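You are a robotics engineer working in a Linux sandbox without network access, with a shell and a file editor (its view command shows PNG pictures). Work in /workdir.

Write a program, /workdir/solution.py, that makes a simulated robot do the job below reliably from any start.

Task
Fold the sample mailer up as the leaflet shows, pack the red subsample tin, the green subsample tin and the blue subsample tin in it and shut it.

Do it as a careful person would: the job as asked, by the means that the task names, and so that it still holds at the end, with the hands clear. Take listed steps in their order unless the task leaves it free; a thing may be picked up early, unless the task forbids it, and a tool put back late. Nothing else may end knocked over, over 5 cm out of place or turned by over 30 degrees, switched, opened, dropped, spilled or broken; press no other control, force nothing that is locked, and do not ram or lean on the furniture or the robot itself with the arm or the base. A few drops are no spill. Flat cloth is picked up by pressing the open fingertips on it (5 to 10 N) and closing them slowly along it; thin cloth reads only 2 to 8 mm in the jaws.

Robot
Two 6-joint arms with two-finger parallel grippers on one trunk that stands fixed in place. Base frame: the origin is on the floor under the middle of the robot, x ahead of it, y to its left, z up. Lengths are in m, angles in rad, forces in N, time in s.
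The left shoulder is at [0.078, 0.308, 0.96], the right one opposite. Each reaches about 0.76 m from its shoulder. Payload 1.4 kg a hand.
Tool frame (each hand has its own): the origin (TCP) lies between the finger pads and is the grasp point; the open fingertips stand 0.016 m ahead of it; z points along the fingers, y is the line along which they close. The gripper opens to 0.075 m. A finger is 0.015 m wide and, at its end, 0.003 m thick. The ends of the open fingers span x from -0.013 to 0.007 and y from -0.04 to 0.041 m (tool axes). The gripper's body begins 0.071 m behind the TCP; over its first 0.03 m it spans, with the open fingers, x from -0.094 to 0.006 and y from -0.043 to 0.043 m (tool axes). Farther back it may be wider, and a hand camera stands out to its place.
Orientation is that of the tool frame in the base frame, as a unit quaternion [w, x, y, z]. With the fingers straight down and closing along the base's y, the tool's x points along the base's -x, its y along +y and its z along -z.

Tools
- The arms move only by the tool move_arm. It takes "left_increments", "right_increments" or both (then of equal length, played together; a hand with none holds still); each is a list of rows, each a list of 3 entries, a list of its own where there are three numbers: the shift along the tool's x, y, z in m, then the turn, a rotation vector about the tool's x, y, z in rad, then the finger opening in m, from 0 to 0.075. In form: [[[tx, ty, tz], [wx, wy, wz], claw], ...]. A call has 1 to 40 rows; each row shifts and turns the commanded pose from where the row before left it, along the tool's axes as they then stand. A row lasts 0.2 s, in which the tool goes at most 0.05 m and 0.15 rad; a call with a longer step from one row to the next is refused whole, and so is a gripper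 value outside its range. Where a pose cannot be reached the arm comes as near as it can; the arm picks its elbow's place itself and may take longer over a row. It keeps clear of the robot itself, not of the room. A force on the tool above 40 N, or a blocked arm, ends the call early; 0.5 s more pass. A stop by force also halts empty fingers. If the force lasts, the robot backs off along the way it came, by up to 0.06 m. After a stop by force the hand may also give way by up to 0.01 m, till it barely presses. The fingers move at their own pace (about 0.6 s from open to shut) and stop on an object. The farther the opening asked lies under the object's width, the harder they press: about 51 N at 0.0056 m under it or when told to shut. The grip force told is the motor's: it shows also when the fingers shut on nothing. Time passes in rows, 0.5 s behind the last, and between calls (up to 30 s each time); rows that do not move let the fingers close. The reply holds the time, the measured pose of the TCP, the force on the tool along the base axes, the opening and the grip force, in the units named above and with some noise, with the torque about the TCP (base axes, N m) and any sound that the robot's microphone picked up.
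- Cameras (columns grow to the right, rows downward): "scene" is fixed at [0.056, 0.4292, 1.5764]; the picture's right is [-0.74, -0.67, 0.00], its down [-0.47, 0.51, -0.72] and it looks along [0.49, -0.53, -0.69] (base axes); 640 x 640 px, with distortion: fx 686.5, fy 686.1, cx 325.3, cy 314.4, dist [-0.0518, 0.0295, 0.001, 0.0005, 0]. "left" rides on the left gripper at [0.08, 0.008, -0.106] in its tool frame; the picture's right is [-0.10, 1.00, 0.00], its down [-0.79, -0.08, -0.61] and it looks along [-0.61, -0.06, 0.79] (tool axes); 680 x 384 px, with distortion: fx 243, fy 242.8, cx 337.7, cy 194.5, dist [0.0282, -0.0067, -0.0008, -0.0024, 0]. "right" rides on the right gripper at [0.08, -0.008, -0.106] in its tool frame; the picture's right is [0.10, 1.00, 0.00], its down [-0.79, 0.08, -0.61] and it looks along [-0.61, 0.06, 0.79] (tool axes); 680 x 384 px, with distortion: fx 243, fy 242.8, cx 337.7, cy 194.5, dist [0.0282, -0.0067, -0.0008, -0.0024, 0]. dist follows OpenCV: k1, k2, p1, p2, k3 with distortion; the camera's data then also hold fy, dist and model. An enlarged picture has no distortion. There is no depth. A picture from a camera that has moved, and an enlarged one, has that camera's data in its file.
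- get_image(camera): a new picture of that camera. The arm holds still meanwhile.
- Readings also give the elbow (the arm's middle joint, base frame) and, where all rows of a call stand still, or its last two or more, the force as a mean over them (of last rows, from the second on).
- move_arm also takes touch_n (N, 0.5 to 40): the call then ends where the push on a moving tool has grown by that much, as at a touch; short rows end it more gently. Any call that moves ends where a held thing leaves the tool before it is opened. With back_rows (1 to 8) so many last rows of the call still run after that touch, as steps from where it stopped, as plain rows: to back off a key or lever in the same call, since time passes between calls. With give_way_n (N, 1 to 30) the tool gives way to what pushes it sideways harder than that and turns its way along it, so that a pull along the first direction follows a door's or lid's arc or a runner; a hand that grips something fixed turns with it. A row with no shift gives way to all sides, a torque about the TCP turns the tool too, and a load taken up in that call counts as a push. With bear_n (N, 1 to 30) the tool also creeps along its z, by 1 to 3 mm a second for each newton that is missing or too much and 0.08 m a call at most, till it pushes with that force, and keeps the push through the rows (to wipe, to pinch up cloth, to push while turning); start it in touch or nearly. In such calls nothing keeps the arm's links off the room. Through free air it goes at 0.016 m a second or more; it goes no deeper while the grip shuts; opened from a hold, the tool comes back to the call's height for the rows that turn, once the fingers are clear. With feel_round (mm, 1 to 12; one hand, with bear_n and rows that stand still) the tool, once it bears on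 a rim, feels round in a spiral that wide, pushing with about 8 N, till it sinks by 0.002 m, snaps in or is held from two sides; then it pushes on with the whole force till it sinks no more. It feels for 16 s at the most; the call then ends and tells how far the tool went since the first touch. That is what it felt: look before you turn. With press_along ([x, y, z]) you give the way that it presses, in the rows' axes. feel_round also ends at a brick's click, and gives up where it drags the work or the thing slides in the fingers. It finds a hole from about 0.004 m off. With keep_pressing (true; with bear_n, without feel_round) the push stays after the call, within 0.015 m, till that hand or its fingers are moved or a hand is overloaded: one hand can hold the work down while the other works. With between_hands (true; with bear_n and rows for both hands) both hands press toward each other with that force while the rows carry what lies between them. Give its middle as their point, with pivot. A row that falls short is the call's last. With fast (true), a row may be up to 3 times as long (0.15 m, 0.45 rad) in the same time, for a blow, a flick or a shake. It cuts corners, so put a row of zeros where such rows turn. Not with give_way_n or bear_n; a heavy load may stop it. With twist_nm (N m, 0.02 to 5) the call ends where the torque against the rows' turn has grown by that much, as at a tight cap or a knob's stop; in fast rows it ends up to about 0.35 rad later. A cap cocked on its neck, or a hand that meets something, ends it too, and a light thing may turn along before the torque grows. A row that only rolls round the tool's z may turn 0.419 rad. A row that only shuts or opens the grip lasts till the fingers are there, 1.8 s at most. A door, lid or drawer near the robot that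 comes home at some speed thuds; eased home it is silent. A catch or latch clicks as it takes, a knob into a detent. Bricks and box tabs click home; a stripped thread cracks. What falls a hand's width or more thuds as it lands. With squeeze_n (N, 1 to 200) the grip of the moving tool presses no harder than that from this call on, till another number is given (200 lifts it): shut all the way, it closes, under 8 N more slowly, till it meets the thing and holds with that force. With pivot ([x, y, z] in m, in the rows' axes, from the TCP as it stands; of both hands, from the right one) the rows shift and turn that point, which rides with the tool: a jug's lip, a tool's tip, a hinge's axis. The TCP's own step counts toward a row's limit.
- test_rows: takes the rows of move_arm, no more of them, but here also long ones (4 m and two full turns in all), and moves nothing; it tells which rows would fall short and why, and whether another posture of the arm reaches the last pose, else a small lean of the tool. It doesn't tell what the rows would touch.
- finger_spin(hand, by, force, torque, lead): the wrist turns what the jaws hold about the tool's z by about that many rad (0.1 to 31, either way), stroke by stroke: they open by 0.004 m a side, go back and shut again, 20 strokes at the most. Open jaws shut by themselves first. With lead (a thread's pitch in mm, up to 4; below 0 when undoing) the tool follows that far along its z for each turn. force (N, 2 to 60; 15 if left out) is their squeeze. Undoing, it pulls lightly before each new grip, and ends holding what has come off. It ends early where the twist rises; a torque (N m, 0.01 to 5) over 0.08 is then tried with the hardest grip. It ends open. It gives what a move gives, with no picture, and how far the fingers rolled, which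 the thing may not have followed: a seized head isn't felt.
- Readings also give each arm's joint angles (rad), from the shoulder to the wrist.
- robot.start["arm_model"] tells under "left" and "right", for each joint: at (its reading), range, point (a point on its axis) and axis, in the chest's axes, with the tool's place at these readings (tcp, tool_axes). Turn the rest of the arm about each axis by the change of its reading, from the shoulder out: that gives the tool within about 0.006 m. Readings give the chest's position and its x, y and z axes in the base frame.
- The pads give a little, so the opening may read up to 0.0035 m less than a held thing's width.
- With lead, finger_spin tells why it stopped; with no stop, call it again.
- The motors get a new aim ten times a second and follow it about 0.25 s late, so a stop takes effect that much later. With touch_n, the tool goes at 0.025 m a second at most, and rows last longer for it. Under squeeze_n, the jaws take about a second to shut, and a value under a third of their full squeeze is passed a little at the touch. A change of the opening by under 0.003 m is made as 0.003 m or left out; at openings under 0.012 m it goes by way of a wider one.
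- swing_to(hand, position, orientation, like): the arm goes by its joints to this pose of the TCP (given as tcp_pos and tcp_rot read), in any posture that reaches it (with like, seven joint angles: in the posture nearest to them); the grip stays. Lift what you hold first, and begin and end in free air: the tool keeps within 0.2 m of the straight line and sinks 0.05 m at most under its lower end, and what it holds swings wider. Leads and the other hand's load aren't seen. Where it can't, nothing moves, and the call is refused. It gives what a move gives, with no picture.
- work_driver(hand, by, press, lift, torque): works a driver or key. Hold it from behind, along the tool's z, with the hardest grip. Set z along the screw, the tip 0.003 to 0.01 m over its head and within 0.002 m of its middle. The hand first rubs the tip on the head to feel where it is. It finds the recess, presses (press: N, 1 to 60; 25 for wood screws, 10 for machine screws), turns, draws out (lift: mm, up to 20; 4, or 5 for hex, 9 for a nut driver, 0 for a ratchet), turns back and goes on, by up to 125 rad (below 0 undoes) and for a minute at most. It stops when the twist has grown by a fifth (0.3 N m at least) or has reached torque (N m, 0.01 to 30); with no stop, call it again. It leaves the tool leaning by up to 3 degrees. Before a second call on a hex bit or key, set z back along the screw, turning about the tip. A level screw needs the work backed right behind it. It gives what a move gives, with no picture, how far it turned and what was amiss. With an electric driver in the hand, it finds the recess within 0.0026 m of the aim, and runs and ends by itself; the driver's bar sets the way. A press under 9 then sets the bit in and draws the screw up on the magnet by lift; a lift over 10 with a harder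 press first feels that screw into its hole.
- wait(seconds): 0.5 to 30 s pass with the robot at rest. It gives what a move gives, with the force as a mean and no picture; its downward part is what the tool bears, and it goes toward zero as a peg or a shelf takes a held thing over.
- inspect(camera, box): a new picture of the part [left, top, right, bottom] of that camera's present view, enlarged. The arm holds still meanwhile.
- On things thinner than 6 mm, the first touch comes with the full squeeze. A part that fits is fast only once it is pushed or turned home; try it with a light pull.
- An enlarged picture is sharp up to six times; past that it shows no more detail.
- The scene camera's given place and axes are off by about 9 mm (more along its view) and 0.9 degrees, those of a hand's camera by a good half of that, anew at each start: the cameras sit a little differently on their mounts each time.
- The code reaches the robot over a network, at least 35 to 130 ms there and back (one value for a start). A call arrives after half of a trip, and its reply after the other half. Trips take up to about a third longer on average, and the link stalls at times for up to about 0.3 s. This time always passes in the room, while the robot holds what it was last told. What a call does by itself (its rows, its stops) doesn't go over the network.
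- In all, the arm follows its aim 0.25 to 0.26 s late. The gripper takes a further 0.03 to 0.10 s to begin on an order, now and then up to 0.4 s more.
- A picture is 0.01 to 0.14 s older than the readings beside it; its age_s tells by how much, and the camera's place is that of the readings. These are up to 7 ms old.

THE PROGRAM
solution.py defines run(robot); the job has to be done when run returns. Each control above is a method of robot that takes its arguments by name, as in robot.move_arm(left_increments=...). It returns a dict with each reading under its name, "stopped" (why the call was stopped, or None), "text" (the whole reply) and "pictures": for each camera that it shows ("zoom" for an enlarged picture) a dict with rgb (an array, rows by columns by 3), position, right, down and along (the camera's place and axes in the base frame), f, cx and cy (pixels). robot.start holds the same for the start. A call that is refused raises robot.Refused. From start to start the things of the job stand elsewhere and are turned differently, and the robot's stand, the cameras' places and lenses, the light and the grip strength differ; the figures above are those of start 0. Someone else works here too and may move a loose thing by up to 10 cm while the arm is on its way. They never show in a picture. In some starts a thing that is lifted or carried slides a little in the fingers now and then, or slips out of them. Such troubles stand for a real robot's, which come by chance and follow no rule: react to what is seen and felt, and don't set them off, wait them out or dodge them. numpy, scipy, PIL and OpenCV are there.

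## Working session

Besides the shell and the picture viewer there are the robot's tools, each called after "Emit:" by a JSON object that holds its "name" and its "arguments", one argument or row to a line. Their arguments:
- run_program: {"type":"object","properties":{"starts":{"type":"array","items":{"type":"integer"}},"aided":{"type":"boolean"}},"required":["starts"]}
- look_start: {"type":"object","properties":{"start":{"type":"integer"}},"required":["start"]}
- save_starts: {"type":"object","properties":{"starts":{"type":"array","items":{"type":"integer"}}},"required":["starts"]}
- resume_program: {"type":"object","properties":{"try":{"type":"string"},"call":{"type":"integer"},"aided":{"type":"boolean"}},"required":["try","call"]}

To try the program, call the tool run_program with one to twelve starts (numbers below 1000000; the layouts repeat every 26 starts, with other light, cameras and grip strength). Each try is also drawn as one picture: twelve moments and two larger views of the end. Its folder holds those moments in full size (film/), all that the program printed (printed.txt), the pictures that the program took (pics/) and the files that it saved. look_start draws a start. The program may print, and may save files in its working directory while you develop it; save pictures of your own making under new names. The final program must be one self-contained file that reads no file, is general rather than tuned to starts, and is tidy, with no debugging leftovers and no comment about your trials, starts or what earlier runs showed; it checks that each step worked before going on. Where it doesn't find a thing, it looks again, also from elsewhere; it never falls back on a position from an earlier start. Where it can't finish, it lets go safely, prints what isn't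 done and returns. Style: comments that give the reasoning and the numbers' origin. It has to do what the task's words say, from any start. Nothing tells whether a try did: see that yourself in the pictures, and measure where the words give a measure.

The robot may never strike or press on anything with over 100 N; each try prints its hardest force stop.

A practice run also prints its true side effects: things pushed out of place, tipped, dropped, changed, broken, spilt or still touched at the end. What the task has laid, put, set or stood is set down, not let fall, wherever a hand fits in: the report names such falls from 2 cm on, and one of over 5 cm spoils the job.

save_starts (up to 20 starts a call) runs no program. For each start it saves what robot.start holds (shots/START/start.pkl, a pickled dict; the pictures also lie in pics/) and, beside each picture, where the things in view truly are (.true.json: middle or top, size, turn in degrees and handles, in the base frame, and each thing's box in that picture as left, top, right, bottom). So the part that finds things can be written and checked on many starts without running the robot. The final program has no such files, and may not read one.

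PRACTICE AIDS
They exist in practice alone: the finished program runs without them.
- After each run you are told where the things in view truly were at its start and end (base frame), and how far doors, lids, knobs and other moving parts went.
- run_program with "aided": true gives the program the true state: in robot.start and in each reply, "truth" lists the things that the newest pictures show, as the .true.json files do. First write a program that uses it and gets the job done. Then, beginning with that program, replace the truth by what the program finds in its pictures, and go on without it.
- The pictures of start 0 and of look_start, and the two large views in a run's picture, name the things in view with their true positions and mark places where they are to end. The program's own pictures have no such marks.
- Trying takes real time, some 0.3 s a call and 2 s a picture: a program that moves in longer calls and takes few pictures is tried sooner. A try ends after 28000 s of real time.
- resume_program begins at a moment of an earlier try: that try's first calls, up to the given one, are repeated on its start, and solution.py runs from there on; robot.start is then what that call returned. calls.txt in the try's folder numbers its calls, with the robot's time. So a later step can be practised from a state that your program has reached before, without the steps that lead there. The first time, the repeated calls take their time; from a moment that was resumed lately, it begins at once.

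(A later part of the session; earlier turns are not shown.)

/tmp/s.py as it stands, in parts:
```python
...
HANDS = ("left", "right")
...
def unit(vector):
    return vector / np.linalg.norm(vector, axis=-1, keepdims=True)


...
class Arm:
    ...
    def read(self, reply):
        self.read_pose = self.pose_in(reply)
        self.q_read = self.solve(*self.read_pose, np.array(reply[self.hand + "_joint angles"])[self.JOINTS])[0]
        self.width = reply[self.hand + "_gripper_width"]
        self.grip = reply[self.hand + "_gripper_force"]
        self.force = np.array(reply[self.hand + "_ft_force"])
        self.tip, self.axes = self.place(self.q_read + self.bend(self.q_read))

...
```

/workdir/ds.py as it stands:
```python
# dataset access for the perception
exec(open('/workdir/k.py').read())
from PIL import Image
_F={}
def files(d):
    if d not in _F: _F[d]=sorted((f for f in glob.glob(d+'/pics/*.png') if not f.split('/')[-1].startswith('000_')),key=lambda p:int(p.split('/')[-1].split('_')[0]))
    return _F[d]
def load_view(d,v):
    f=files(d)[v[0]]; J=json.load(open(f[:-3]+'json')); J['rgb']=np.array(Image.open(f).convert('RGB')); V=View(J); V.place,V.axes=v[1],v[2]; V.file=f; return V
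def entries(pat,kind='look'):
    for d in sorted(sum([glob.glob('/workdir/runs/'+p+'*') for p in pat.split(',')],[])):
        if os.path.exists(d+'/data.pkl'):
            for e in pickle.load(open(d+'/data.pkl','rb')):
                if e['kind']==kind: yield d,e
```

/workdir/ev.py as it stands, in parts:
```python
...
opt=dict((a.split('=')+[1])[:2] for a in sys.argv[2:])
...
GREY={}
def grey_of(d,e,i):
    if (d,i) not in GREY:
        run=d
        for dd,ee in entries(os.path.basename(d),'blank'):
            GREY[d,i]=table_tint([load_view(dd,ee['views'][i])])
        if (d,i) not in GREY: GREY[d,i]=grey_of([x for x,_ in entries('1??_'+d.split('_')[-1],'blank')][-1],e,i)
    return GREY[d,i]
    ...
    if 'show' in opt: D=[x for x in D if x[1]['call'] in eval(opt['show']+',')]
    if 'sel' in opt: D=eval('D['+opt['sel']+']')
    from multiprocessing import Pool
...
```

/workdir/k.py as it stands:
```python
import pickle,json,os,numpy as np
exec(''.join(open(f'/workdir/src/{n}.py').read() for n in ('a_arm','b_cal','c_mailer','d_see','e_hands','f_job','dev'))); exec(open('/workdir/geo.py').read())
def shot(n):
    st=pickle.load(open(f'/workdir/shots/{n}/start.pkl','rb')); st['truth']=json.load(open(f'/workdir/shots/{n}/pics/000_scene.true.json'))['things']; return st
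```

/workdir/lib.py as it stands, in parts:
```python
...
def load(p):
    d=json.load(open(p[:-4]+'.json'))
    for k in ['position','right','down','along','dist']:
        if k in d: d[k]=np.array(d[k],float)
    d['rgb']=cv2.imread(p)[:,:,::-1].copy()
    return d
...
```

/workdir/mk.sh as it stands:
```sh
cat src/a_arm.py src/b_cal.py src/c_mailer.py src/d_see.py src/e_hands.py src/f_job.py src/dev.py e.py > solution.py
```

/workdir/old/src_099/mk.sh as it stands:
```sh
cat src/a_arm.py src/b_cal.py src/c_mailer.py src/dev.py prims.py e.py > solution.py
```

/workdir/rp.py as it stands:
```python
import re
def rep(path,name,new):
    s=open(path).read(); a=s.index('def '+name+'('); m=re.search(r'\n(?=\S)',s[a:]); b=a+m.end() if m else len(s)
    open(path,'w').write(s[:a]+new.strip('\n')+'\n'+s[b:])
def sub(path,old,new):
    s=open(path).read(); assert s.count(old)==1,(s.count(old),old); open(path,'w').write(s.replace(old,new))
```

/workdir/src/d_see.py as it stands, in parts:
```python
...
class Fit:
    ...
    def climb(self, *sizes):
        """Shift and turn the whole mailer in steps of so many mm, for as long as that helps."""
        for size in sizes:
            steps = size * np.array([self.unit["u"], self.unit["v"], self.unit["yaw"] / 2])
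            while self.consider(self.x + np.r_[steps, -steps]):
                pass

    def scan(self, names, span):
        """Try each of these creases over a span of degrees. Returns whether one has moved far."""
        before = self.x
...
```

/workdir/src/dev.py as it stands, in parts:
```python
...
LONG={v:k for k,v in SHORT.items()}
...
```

```bash
cd /workdir && python3 ev.py 121_start27 show=244,260 w=600; python3 - <<'E'
exec(open('ds.py').read())
for d,e in entries('121_start27'):
    if e['call'] in(244,260):
        for k in('guess','truth'): print(k,np.round(e[k][0],3),round(e[k][1],1),{LONG[n]:round(v) for n,v in e[k][2].items() if abs(v)>2})
E
```

```text
guess [ 0.422 -0.027  0.74 ] -95.9 {'fw': 51, 'bw': 135, 'row': 2, 'riw': 11, 'rlw': -15, 'low': 2, 'liw': 9}
truth [ 0.403 -0.017  0.74 ] -93.2 {'fw': 50, 'bw': 134, 'l': 5, 'riw': 13, 'rlw': -16, 'liw': 13}
guess [ 0.403 -0.017  0.74 ] -92.8 {'fw': 50, 'bw': 91, 'l': 3, 'rbe': -20, 'riw': 11, 'lbe': -20, 'liw': 10}
truth [ 0.417 -0.023  0.74 ] -96.1 {'fw': 59, 'bw': 80, 'l': 10, 'rbe': -19, 'riw': 13, 'rlw': -3, 'lbe': -26, 'liw': 13}multiprocessing.pool.RemoteTraceback: 
"""
Traceback (most recent call last):
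  File "/workdir/ev.py", line 33, in one
    d,e=de; t=time.time(); E=evidence(d,e); g=Mailer(*e['guess']); T=Mailer(*e['truth'])
                             ~~~~~~~~^^^^^
  File "/workdir/ev.py", line 22, in evidence
    out.append(Evidence(V,free,grey_of(d,e,i)))
                               ~~~~~~~^^^^^^^
  File "/workdir/ev.py", line 13, in grey_of
    if (d,i) not in GREY: GREY[d,i]=grey_of([x for x,_ in entries('1??_'+d.split('_')[-1],'blank')][-1],e,i)
                                            ~~~~~~~~~~~~~~~~~~~~~~~~~~~~~~~~~~~~~~~~~~~~~~~~~~~~~~~^^^^
IndexError: list index out of range
"""

The above exception was the direct cause of the following exception:

Traceback (most recent call last):
  File "/workdir/ev.py", line 47, in <module>
    R=Pool(2).map(one,D,1); lim=float(opt.get('lim',7))
IndexError: list index out of range
```

View /workdir/v/m.png

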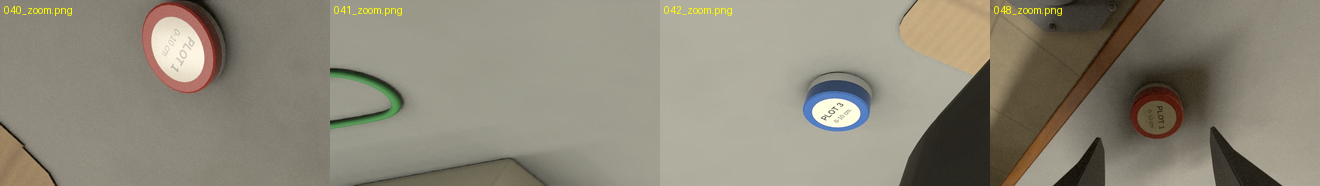

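```bash
cd /workdir && python3 - <<'E'
from rp import rep
rep('ev.py','grey_of','''
def grey_of(d,e,i):
    if (d,i) not in GREY:
        f=max(glob.glob(d+'/state_*.pkl'),key=lambda f:int(f.split('_')[-1][:-4])); GREY[d,i]=pickle.load(open(f,'rb'))['job']['grey'][HANDS[i]]
    return GREY[d,i]
''')
E
python3 ev.py 121_start27 show=260, w=660
```

```text
Traceback (most recent call last):
  File "/workdir/ev.py", line 41, in <module>
    if 'show' in opt: D=[x for x in D if x[1]['call'] in eval(opt['show']+',')]
                                                         ~~~~^^^^^^^^^^^^^^^^^
  File "<string>", line 1
    260,,
        ^
SyntaxError: invalid syntax
```

View /workdir/v/m.png

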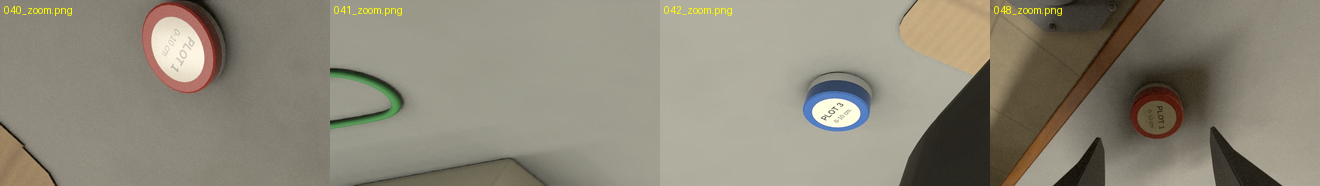

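```bash
cd /workdir && python3 ev.py 121_start27 show=260 w=660 2>&1 | tail -5
```

```text
121_start27 260 [ -1.4 -16.1  -1.4]  rlw-3-8 rbe-19-28 | fw=64 bw=79 lbe=-29 ts-111 ag0.68
1 pose [ -1.4 -16.1  -1.4] [0. 0. 0.] time 5.6
rfe+0.2±0 rbe-28.1±28 row+0.9±1 rwt+0.2±0 riw-1.9±2 rlw-7.5±8 lfe+0.6±1 low+1.6±2 lwt+0.8±1 liw-2.3±2 llw+1.5±1
agreement [(260, 0.68)] 0.68
```

View /workdir/v/m.png

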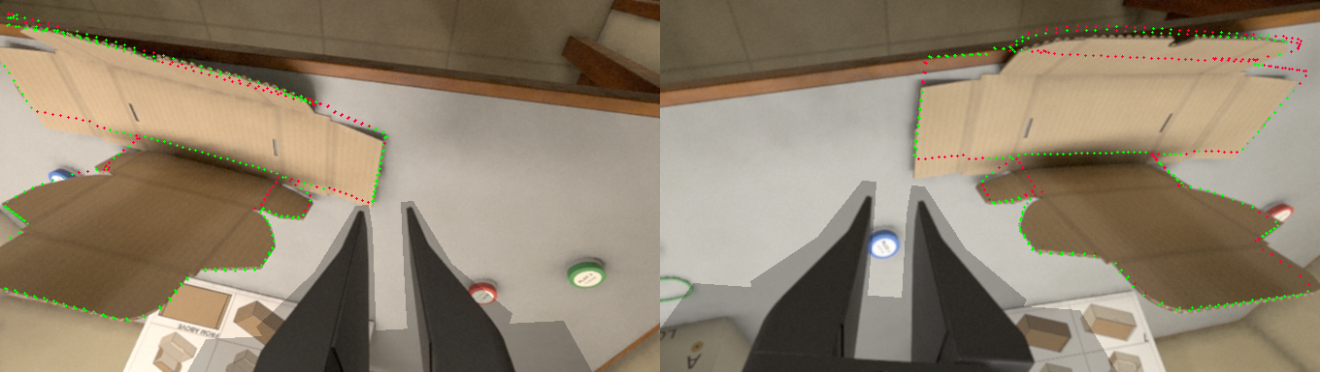

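```bash
cd /workdir && python3 - <<'E'
from rp import sub
sub('ev.py',"    if 'sel' in opt:","    if 'exp' in opt: D=[x for x in D if set(opt['exp'].split(','))&set(x[1]['expected']) and x[1]['posed']]\n    if 'sel' in opt:")
E
(time python3 ev.py 121 exp=back noise=10 lim=12) 2>&1 | grep -v "^$\|user\|sys" | cut -c1-150
python3 - <<'E'
from rp import sub
sub('src/d_see.py','''        """Shift and turn the whole mailer in steps of so many mm, for as long as that helps."""
        for size in sizes:
            steps = size * np.array([self.unit["u"], self.unit["v"], self.unit["yaw"] / 2])
''','''        """Shift and turn the whole mailer in steps of so many mm, for as long as that helps.
        It is also shifted under its upright lid, whose middle is 130 and 90 mm from these creases."""
        ways = [self.unit["u"], self.unit["v"], self.unit["yaw"] / 2] + [
            self.unit["v"] + math.degrees(1 / lever) * self.unit[name]
            for name, lever in (("back", 130), ("lid", 90)) if name in self.worked]
        for size in sizes:
            steps = size * np.array(ways)
''')
E
(time python3 ev.py 121 exp=back noise=10 lim=12) 2>&1 | grep -v "^$\|user\|sys" | cut -c1-150
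```

```text
121_start35 279 [ -1.5 -25.9  -1.2]  rbe-35+24 | fw=71 bw=69 l=21 lbe=-22 ts-119 ag0.58
28 pose [-0.4 -1.1  0. ] [0.9 4.8 0.4] time 2.9
fw+0.5±1 bw+0.2±2 l-0.5±2 tf+3.0±4 rfe-0.3±2 rbe+0.6±4 row+0.7±1 rwt+0.3±3 riw-2.2±4 rlw+0.2±1 lfe+0.1±1 lbe+0.9±3 low-0.0±2 lwt+1.2±3 liw-1.3±3 llw-0
agreement [(279, 0.58), (267, 0.87), (282, 0.87), (325, 0.88), (260, 0.89), (220, 0.9), (273, 0.91), (415, 0.91)] 0.93
real	0m40.762s
28 pose [-0.4 -0.2  0. ] [0.8 0.5 0.3] time 2.6
fw+0.5±1 bw+0.3±2 l-0.5±2 tf+3.0±4 rfe-0.3±1 rbe+0.6±3 row+0.8±1 rwt+0.4±3 riw-2.2±4 rlw+0.2±1 lfe+0.1±1 lbe+0.8±3 low+0.1±1 lwt+1.2±3 liw-1.5±3 llw-0
agreement [(267, 0.87), (325, 0.88), (282, 0.88), (279, 0.88), (260, 0.89), (220, 0.9), (244, 0.9), (415, 0.91)] 0.93
real	0m37.187s
```

```bash
cd /workdir && sh mk.sh && wc -l src/*.py solution.py && cat src/e.py && time python3 mock.py all 2>&1 | tail -30
```

```text
   391 src/a_arm.py
   255 src/b_cal.py
   123 src/c_mailer.py
   349 src/d_see.py
   181 src/dev.py
   690 src/e_hands.py
   365 src/f_job.py
  2355 solution.py
  4709 totalcat: src/e.py: No such file or directory
```

```bash
cd /workdir && cat src/f_job.py
```

```text
# ---------------------------------------------------------------- the job

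TIN_RADIUS = 0.021
SLOTS = (-47, 0, 47)        # where the tins stand along the box (mm)


def in_work_room(home, point):
    """Whether a tin at this point would be in the way of the flat blank or of a hand working low beside it."""
    u, v, _ = home.flat("base", point)
    return abs(u) < 175 and v < 295 or abs(u) < 205 and v < 230 or abs(u) < 335 and v < 125


class Job(Folder):
    def __init__(self, robot):
        super().__init__(robot)
        self.flat_home = None   # where the blank is to lie
        self.tins = {}          # colour: where it stands
        self.batches = []       # calibration pictures
        self.tuned = False
        self.table = None       # what else stands on the table

    # -- finding things

    def outlook(self, lean):
        """Take both hands high over their sides of the table, the cameras leaning forward."""
        self.rig.travel({hand: Aim([0.36 + lean / 500, -0.3 * arm.side, TABLE + 0.2], rot("y", -lean) @ DOWN, 0.075)
                         for hand, arm in self.arms.items()}, hold=1)

    def viewpoints(self):
        """Go through the places from which the hands see the table, one at each turn."""
        for go in (lambda: self.stand_back(*HANDS), lambda: self.outlook(0), lambda: self.outlook(25)):
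            go()
            yield

    def survey(self):
        """Find the blank, calibrate the arms roughly against it, and choose where to fold it."""
        sights = [self.see(hand) for hand in HANDS]
        for _ in self.viewpoints():
            sights += [self.see(hand) for hand in HANDS]
            self.mailer = find_flat(map(self.evidence, sights), self.home, 0.3, 180)
            if self.mailer:
                break
        else:
            raise Trouble("the flat mailer is not seen")
        self.calibrate(4)
        for sight in sights:
            sight.update()
        sights += self.batches[-1]["sights"]
        self.find_tins()
        self.table = TableMap(map(self.evidence, sights), self.mailer, self.tins.values())
        self.edge = front_edge(map(self.evidence, sights))
        # The arms work best on a mailer 0.42 m out, but its base has to lie on the table.
        self.home = Mailer([max(0.42, self.edge + 0.058), -0.03, TABLE], -96 if self.edge < 0.36 else -92)
        # While it is flat, it may have to stay nearer, for the leaflet. And a finger that closes on
        # the front wall's edge must not catch the table's edge just before it.
        for nearer in (0, -10, 10, 20, 30, 40, 45):
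            self.flat_home = Mailer(self.home.centre - [nearer / 1000, 0, 0], self.home.yaw)
            if (not -0.008 < self.flat_home.at(35, -109.3, 0)[0] - self.edge < 0.022
                    and all(self.table.bare(self.flat_home.at(u, v, 0), 0.018) for u, v in ((-62, 250), (0, 254), (62, 250)))):
                break

    def calibrate(self, count):
        """Calibrate both arms from pictures of the flat blank, so many for each hand."""
        blank, batch = self.mailer, dict(centre=self.mailer.centre, yaw=self.mailer.yaw, sights=[])

        def take(hand):
            sight = self.see(hand)
            seen = measure_against_blank(sight, blank, find_flat([self.evidence(sight)], blank, 0.1, 15) or blank)
            batch["sights"] += [sight] * (seen is not None)
            return seen

        def from_stations():
            self.rig.travel({hand: self.station(hand) for hand in HANDS}, hold=4)     # a picture is older than its readings
            return [take(hand) for hand in HANDS]

        before = from_stations()
        for hand, arm in self.arms.items():
            taken = [sight.q for past in self.batches for sight in past["sights"] if sight.arm is arm]
            self.rig.travel({OTHER[hand]: Aim([0.32, 0.36 * arm.side, 0.92], DOWN, 0.0)})
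            for aim in calibration_aims(arm, blank.at(*MIDDLE), count, taken, 0.06):
                self.rig.travel({hand: aim}, hold=4)
                take(hand)
        moved = [np.linalg.norm(a - b) for a, b in zip(before, from_stations()) if a is not None and b is not None]
        if min(moved, default=1) > 0.005 or any(sum(sight.arm is arm for sight in batch["sights"]) < count
                                                for arm in self.arms.values()):
            raise Trouble("the blank did not lie still to be measured")
        self.batches.append(batch)
        calibrate(self.arms, self.batches)
        for batch in self.batches:      # a sound picture misses by 2 of its spreads at most
            batch["sights"] = [sight for sight in batch["sights"] if sight.miss < 5]
        calibrate(self.arms, self.batches)
        self.mailer = Mailer(batch["centre"], batch["yaw"])
        self.grey = {hand: table_tint([sight.view for sight in batch["sights"] if sight.arm.hand == hand]) for hand in HANDS}

    def tune(self):
        self.calibrate(6)
        self.tuned = True
        self.find_tins()

    def tin_at(self, colour, hand, guess):
        """Where an enlarged picture shows a tin near the guess, and how surely. A whole ring scores 0.8
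        and more. A part of one, which a loop of cord may be too, counts as much where the tin was expected."""
        point, plain = tin_near(self.evidence(self.see(hand, round_tin(guess))), colour, guess)
        return plain + 0.18 * (colour in self.tins and np.linalg.norm(point - self.tins[colour]) < 0.03), point

    def find_tins(self, colours=COLOURS):
        """Try every patch of a tin's colour, those seen from nearest first."""
        best = {colour: (0, None) for colour in colours}
        for _ in self.viewpoints():
            seen = {hand: self.evidence(self.see(hand)) for hand in HANDS}
            for colour in colours:
                guesses = [(hand, guess) for hand in HANDS for guess in tin_guesses(seen[hand], colour)[:3]]
                for hand, guess in sorted(guesses, key=lambda pair: np.linalg.norm(seen[pair[0]].view.place - pair[1])):
                    if best[colour][0] < 0.8:
                        best[colour] = max(best[colour], self.tin_at(colour, hand, guess), key=lambda found: found[0])
            if min(sure for sure, _ in best.values()) >= 0.8:
                break
        for colour, (sure, point) in best.items():
            if sure < 0.62:
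                raise Trouble(f"the {colour} tin is not seen")
            self.tins[colour] = point

    # -- setting out

    def way_home(self):
        """The poses through which the blank is slid. A long turn is made near the table's edge, clear of the leaflet."""
        if abs(wrap(self.flat_home.yaw - self.mailer.yaw)) < 25:
            return [self.flat_home]
        middle = np.r_[self.edge + 0.15, self.flat_home.at(*MIDDLE)[1:]]
        ends = [Mailer(middle - rot("z", yaw) @ MIDDLE / 1000, yaw) for yaw in (self.mailer.yaw, self.flat_home.yaw)]
        return ends[int(np.linalg.norm(self.mailer.at(*MIDDLE) - middle) < 0.03):] + [self.flat_home]

    def at_home(self):
        u, v, _ = self.flat_home.flat("base", self.mailer.centre)
        return abs(u) < 15 and abs(v) < 7 and abs(wrap(self.mailer.yaw - self.flat_home.yaw)) < 2.5

    def slide_home(self):
        for _ in range(4):
            if not self.at_home():
                self.slide(self.way_home()[0])

    def in_the_way(self, point):
        poses = [self.mailer] + self.way_home()
        swept = np.concatenate([a.toward(b, share).corners() for a, b in zip(poses, poses[1:])
                                for share in np.linspace(0, 1, 12)])
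        hull = cv2.convexHull((swept[:, :2] * 1000).astype(np.float32))
        return in_work_room(self.home, point) or cv2.pointPolygonTest(hull, tuple(point[:2] * 1000), True) > -36

    # -- tins

    def hand_for(self, point):
        return "left" if point[1] > self.home.centre[1] else "right"

    def tin_grip(self, hand, point, least=6):
        """The aim that grips a tin, leaning toward the shoulder no more than the reach asks for, and that lean."""
        arm = self.arms[hand]
        for lean in range(least, 47, 4):    # at more than 46 degrees the camera would meet the table
            axes = arm.leaning_back(point, lean)
            grip = Aim(np.r_[point[:2], TABLE + 0.01] + 0.003 * axes[:, 2], axes, 0.072)
            if arm.reaches([grip.shifted(0.04 * UP), grip]):
                return grip, lean
        return None, 90

    def draw_in(self, colour, hand):
        """Drag a tin that stands too far to be gripped, with the shut fingertips on its lid and the camera aside."""
        arm, point = self.arms[hand], self.tins[colour]
        inward = (arm.foot - point) * [1, 1, 0]
        way = inward * (1 - 0.635 / np.linalg.norm(inward))
        for lean, short in ((46, 0), (52, 0), (58, 0), (58, 0.006), (64, 0.006), (64, 0.012), (70, 0.014)):
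            touch = Aim(point + short * unit(inward) + (TIN_TOP + 0.002) * UP,
                        arm.leaning_back(point, lean) @ rot("z", -arm.side * 90), 0)
            above = touch.shifted(0.025 * UP + 0.02 * unit(inward))
            if arm.reaches([above, touch], 0.045):
                break
        else:
            raise Trouble(f"the {colour} tin stands out of reach")
        self.rig.travel({hand: above.shifted(0.03 * UP + way)})
        self.rig.move({hand: [above, touch.shifted(0.006 * UP)]})
        self.rig.settle(hand)
        self.rig.move({hand: [touch, touch.but(push=-5 * UP), touch.shifted(way).but(push=-5 * UP + 3 * unit(way))]}, step=0.008)
        self.rig.move({hand: [touch.shifted(way), touch.shifted(way + 0.04 * UP)]})
        self.find_tins([colour])

    def pick_tin(self, colour, least_lean=6):
        """Grip a tin. It may have been moved, so the hand looks again from just above it."""
        for _ in range(6):
            point = self.tins[colour]
            hand = self.hand_for(point)
            arm, (grip, lean) = self.arms[hand], self.tin_grip(hand, point, least_lean)
            self.stand_back(OTHER[hand])
            if grip is None:
                self.draw_in(colour, hand)
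                continue
            self.rig.travel({hand: grip.shifted(0.04 * UP)})
            self.rig.settle(hand)
            sure, seen = self.tin_at(colour, hand, point)
            if sure < 0.8:
                self.find_tins([colour])
                continue
            self.tins[colour] = seen
            if np.linalg.norm(seen - point) < 0.012:
                break
        else:
            raise Trouble(f"the {colour} tin does not stay where it was seen")
        grip = grip.shifted(self.tins[colour] - point)
        self.rig.move({hand: [grip.shifted(0.025 * UP), grip]}, step=0.015)
        self.rig.settle(hand)
        self.rig.jaws(hand, 0.046, 1)
        self.rig.jaws(hand, 0, 4, squeeze_n=30)
        if not 0.036 < arm.width < 0.045:
            raise Trouble(f"the {colour} tin is not in the fingers")
        return hand, grip.but(opening=0), lean

    def carry(self, hand, path, **options):
        """Take a held tin along a path. After a stop it goes on, unless the tin has slipped out."""
        arm = self.arms[hand]
        for _ in range(4):
            try:
                stop = self.rig.move({hand: path}, **options)
            except Trouble as trouble:
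                stop = trouble
            if arm.width < 0.036:
                raise Trouble("a tin slipped out of the fingers")
            if not stop:
                return
            path = path[int(np.argmin([np.linalg.norm(aim.tip - arm.tip) for aim in path])):]
        raise Trouble("a tin cannot be carried on")

    def spare_spot(self, colour):
        """The nearest bare spot of the table that is out of the way and in easy reach."""
        point = self.tins[colour]
        hand = self.hand_for(point)
        spots = [np.array([x, y, TABLE]) for x in np.arange(self.edge + 0.06, 0.66, 0.02)
                 for y in np.arange(-0.52, 0.37, 0.02)]
        for spot in sorted(spots, key=lambda spot: np.linalg.norm(spot - point)):
            if (self.hand_for(spot) == hand and np.linalg.norm((spot - self.arms[hand].foot)[:2]) < 0.56
                    and all(np.linalg.norm(spot - tin) > 0.085 for other, tin in self.tins.items() if other != colour)
                    and not any(self.in_the_way(spot + [dx, dy, 0]) for dx in (-0.01, 0.01) for dy in (-0.01, 0.01))
                    and self.table.bare(spot, 0.045)):
                return spot
        raise Trouble(f"there is no room to put the {colour} tin aside")

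    def well_placed(self, colour):
        point = self.tins[colour]
        return not self.in_the_way(point) and self.tin_grip(self.hand_for(point), point)[1] <= 26

    def put_aside(self, colour):
        spot = self.spare_spot(colour)
        hand, grip, lean = self.pick_tin(colour, self.tin_grip(self.hand_for(spot), spot)[1])
        down = Aim(grip.tip + spot - self.tins[colour], self.arms[hand].leaning_back(spot, lean), 0)
        self.carry(hand, [grip.shifted(0.028 * UP), down.shifted(0.028 * UP)])
        self.carry(hand, [down.shifted(0.008 * UP), down], step=0.005)
        self.rig.jaws(hand, 0.06, 2, squeeze_n=200)
        self.rig.move({hand: down.but(opening=0.065).shifted(0.045 * UP)})
        self.tins[colour] = spot
        self.find_tins([colour])

    def packed(self, colour):
        u, v, _ = self.mailer.flat("base", self.tins[colour])
        return abs(u) < 70 and abs(v) < 36

    def pack(self, colour):
        """Set a tin down in the box, in the free slot farthest from the hand."""
        if self.holder:
            self.let_go()
        point = self.tins[colour]
        if self.tin_grip(self.hand_for(point), point)[1] > 26:
            self.put_aside(colour)
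        hand, grip, lean = self.pick_tin(colour)
        mailer, side = self.look(stay=[hand]), self.arms[hand].side
        inside = [mailer.flat("base", self.tins[other])[0] for other in self.tins if self.packed(other)]
        slot = max(SLOTS[::-side], key=lambda u: min([abs(u - other) for other in inside] + [43]))
        axes = mailer.hand(side * 90, side * lean)

        def over(u, v, z, opening=0.0):
            return Aim(mailer.at(u, v, z + 10) + 0.003 * axes[:, 2], axes, opening)

        # Round the lid's wing before the hand turns, and low for as long as can be, lest the tin slip out.
        u, v, _ = mailer.flat("base", grip.tip)
        way = [mailer.at(side * max(side * u, 225), v, 42), mailer.at(side * 225, -30, 42)]
        self.carry(hand, [grip.shifted(0.032 * UP), *(Aim(tip, self.arms[hand].leaning_back(tip, lean), 0) for tip in way),
                          over(side * 190, -25, 45), over(side * 150, -20, 80), over(slot, -10, 74), over(slot, -4, 45)])
        self.rig.settle(hand)
        self.carry(hand, [over(slot, 0, 12), over(slot, 0, 3.5)], step=0.012)
        self.rig.jaws(hand, 0.047, 2, squeeze_n=200)
        self.rig.move({hand: [over(slot, 0, 30, 0.047), over(slot, -10, 74, 0.047), over(side * 190, -25, 95, 0.05)]})
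        self.tins[colour] = mailer.at(slot, 0, 0)
        self.look()
        self.find_tins([colour])

    # -- the whole job

    def stages(self):
        """Per stage its steps: what is to be done, whether it is, and the move that does it."""
        def past(name, degrees):
            return lambda: self.mailer.angles[name] >= degrees

        def step(what, done, move, *arguments):
            return what, done, lambda: move(*arguments)

        def tipped(hand):
            return lambda: self.mailer.rolled(hand) >= 7

        def side_steps(hand):
            def rolled():
                return hand in self.latched
            return [step(f"raise the {hand} side wall", lambda: rolled() or past(f"{hand} outer", 38)(), self.raise_side, hand),
                    step("stand the back wall up", lambda: self.latched or past("back", 81)(), self.poke_back, hand),
                    step(f"roll the {hand} inner wall down till it clicks", rolled, self.roll_side, hand)]

        def wing_steps(hand):
            return [step(f"crease the {hand} wing", past(f"{hand} wing", 40), self.crack_wing, hand),
                    step(f"fold the {hand} wing in", past(f"{hand} wing", 91), self.fold_wing, hand)]

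        def ear_steps(hand):
            return [step(f"fold the {hand} {wall} ear in", past(f"{hand} {wall} ear", 68), self.fold_ear, hand, wall)
                    for wall in ("back", "front")]

        def aside_steps():
            return [step(f"put the {colour} tin aside", lambda colour=colour: self.well_placed(colour), self.put_aside, colour)
                    for colour in COLOURS]

        return [
            [step("find the mailer and the tins", lambda: self.edge is not None, self.survey)],
            aside_steps() + [step("slide the blank within reach", self.at_home, self.slide_home),
                             step("calibrate the arms", lambda: self.tuned, self.tune)],
            [step(f"crease the {hand} side flap", tipped(hand), self.pry_side, hand) for hand in HANDS],
            [step("crease the front wall", past("front", 4), self.pry_front),
             step("crease the back wall", past("back", 20), self.crack_back),
             step("raise the front wall", past("front", 40), self.raise_front),
             step("raise the back wall", past("back", 78), self.raise_back)],
            ear_steps("right"), ear_steps("left"), side_steps("left"), side_steps("right"),
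            [step("open the lid wide", lambda: self.mailer.angles["lid"] < -10, self.bend_lid_back, "right")],
            [step(f"pack the {colour} tin", lambda colour=colour: self.packed(colour), self.pack, colour)
             for colour in COLOURS],
            wing_steps("right"), wing_steps("left"),
            [step("fold the tuck flap", past("tuck", 40), self.crack_tuck, "left"),
             step("crease the lid", past("lid", 26), self.crease_lid),
             step("put the tuck flap inside the front wall", past("tuck", 80), self.tuck_in),
             step("press the lid shut", past("lid", 87), self.press_lid)]]

    def work_through(self, steps):
        """Do the first step that is not done, and look again, till all are done."""
        tries = {}
        while True:
            what, _, move = next((step for step in steps if not step[1]()), (None,) * 3)
            if what is None:
                return
            tries[what] = tries.get(what, 0) + 1
            if tries[what] > 4:
                raise Trouble(f"cannot {what}")
            self.attempt(what, move)

    def attempt(self, what, move):
        try:
            move()
        except Trouble:
            self.recover()

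    def recover(self):
        self.back_off()
        if self.edge is not None:
            self.look()
```

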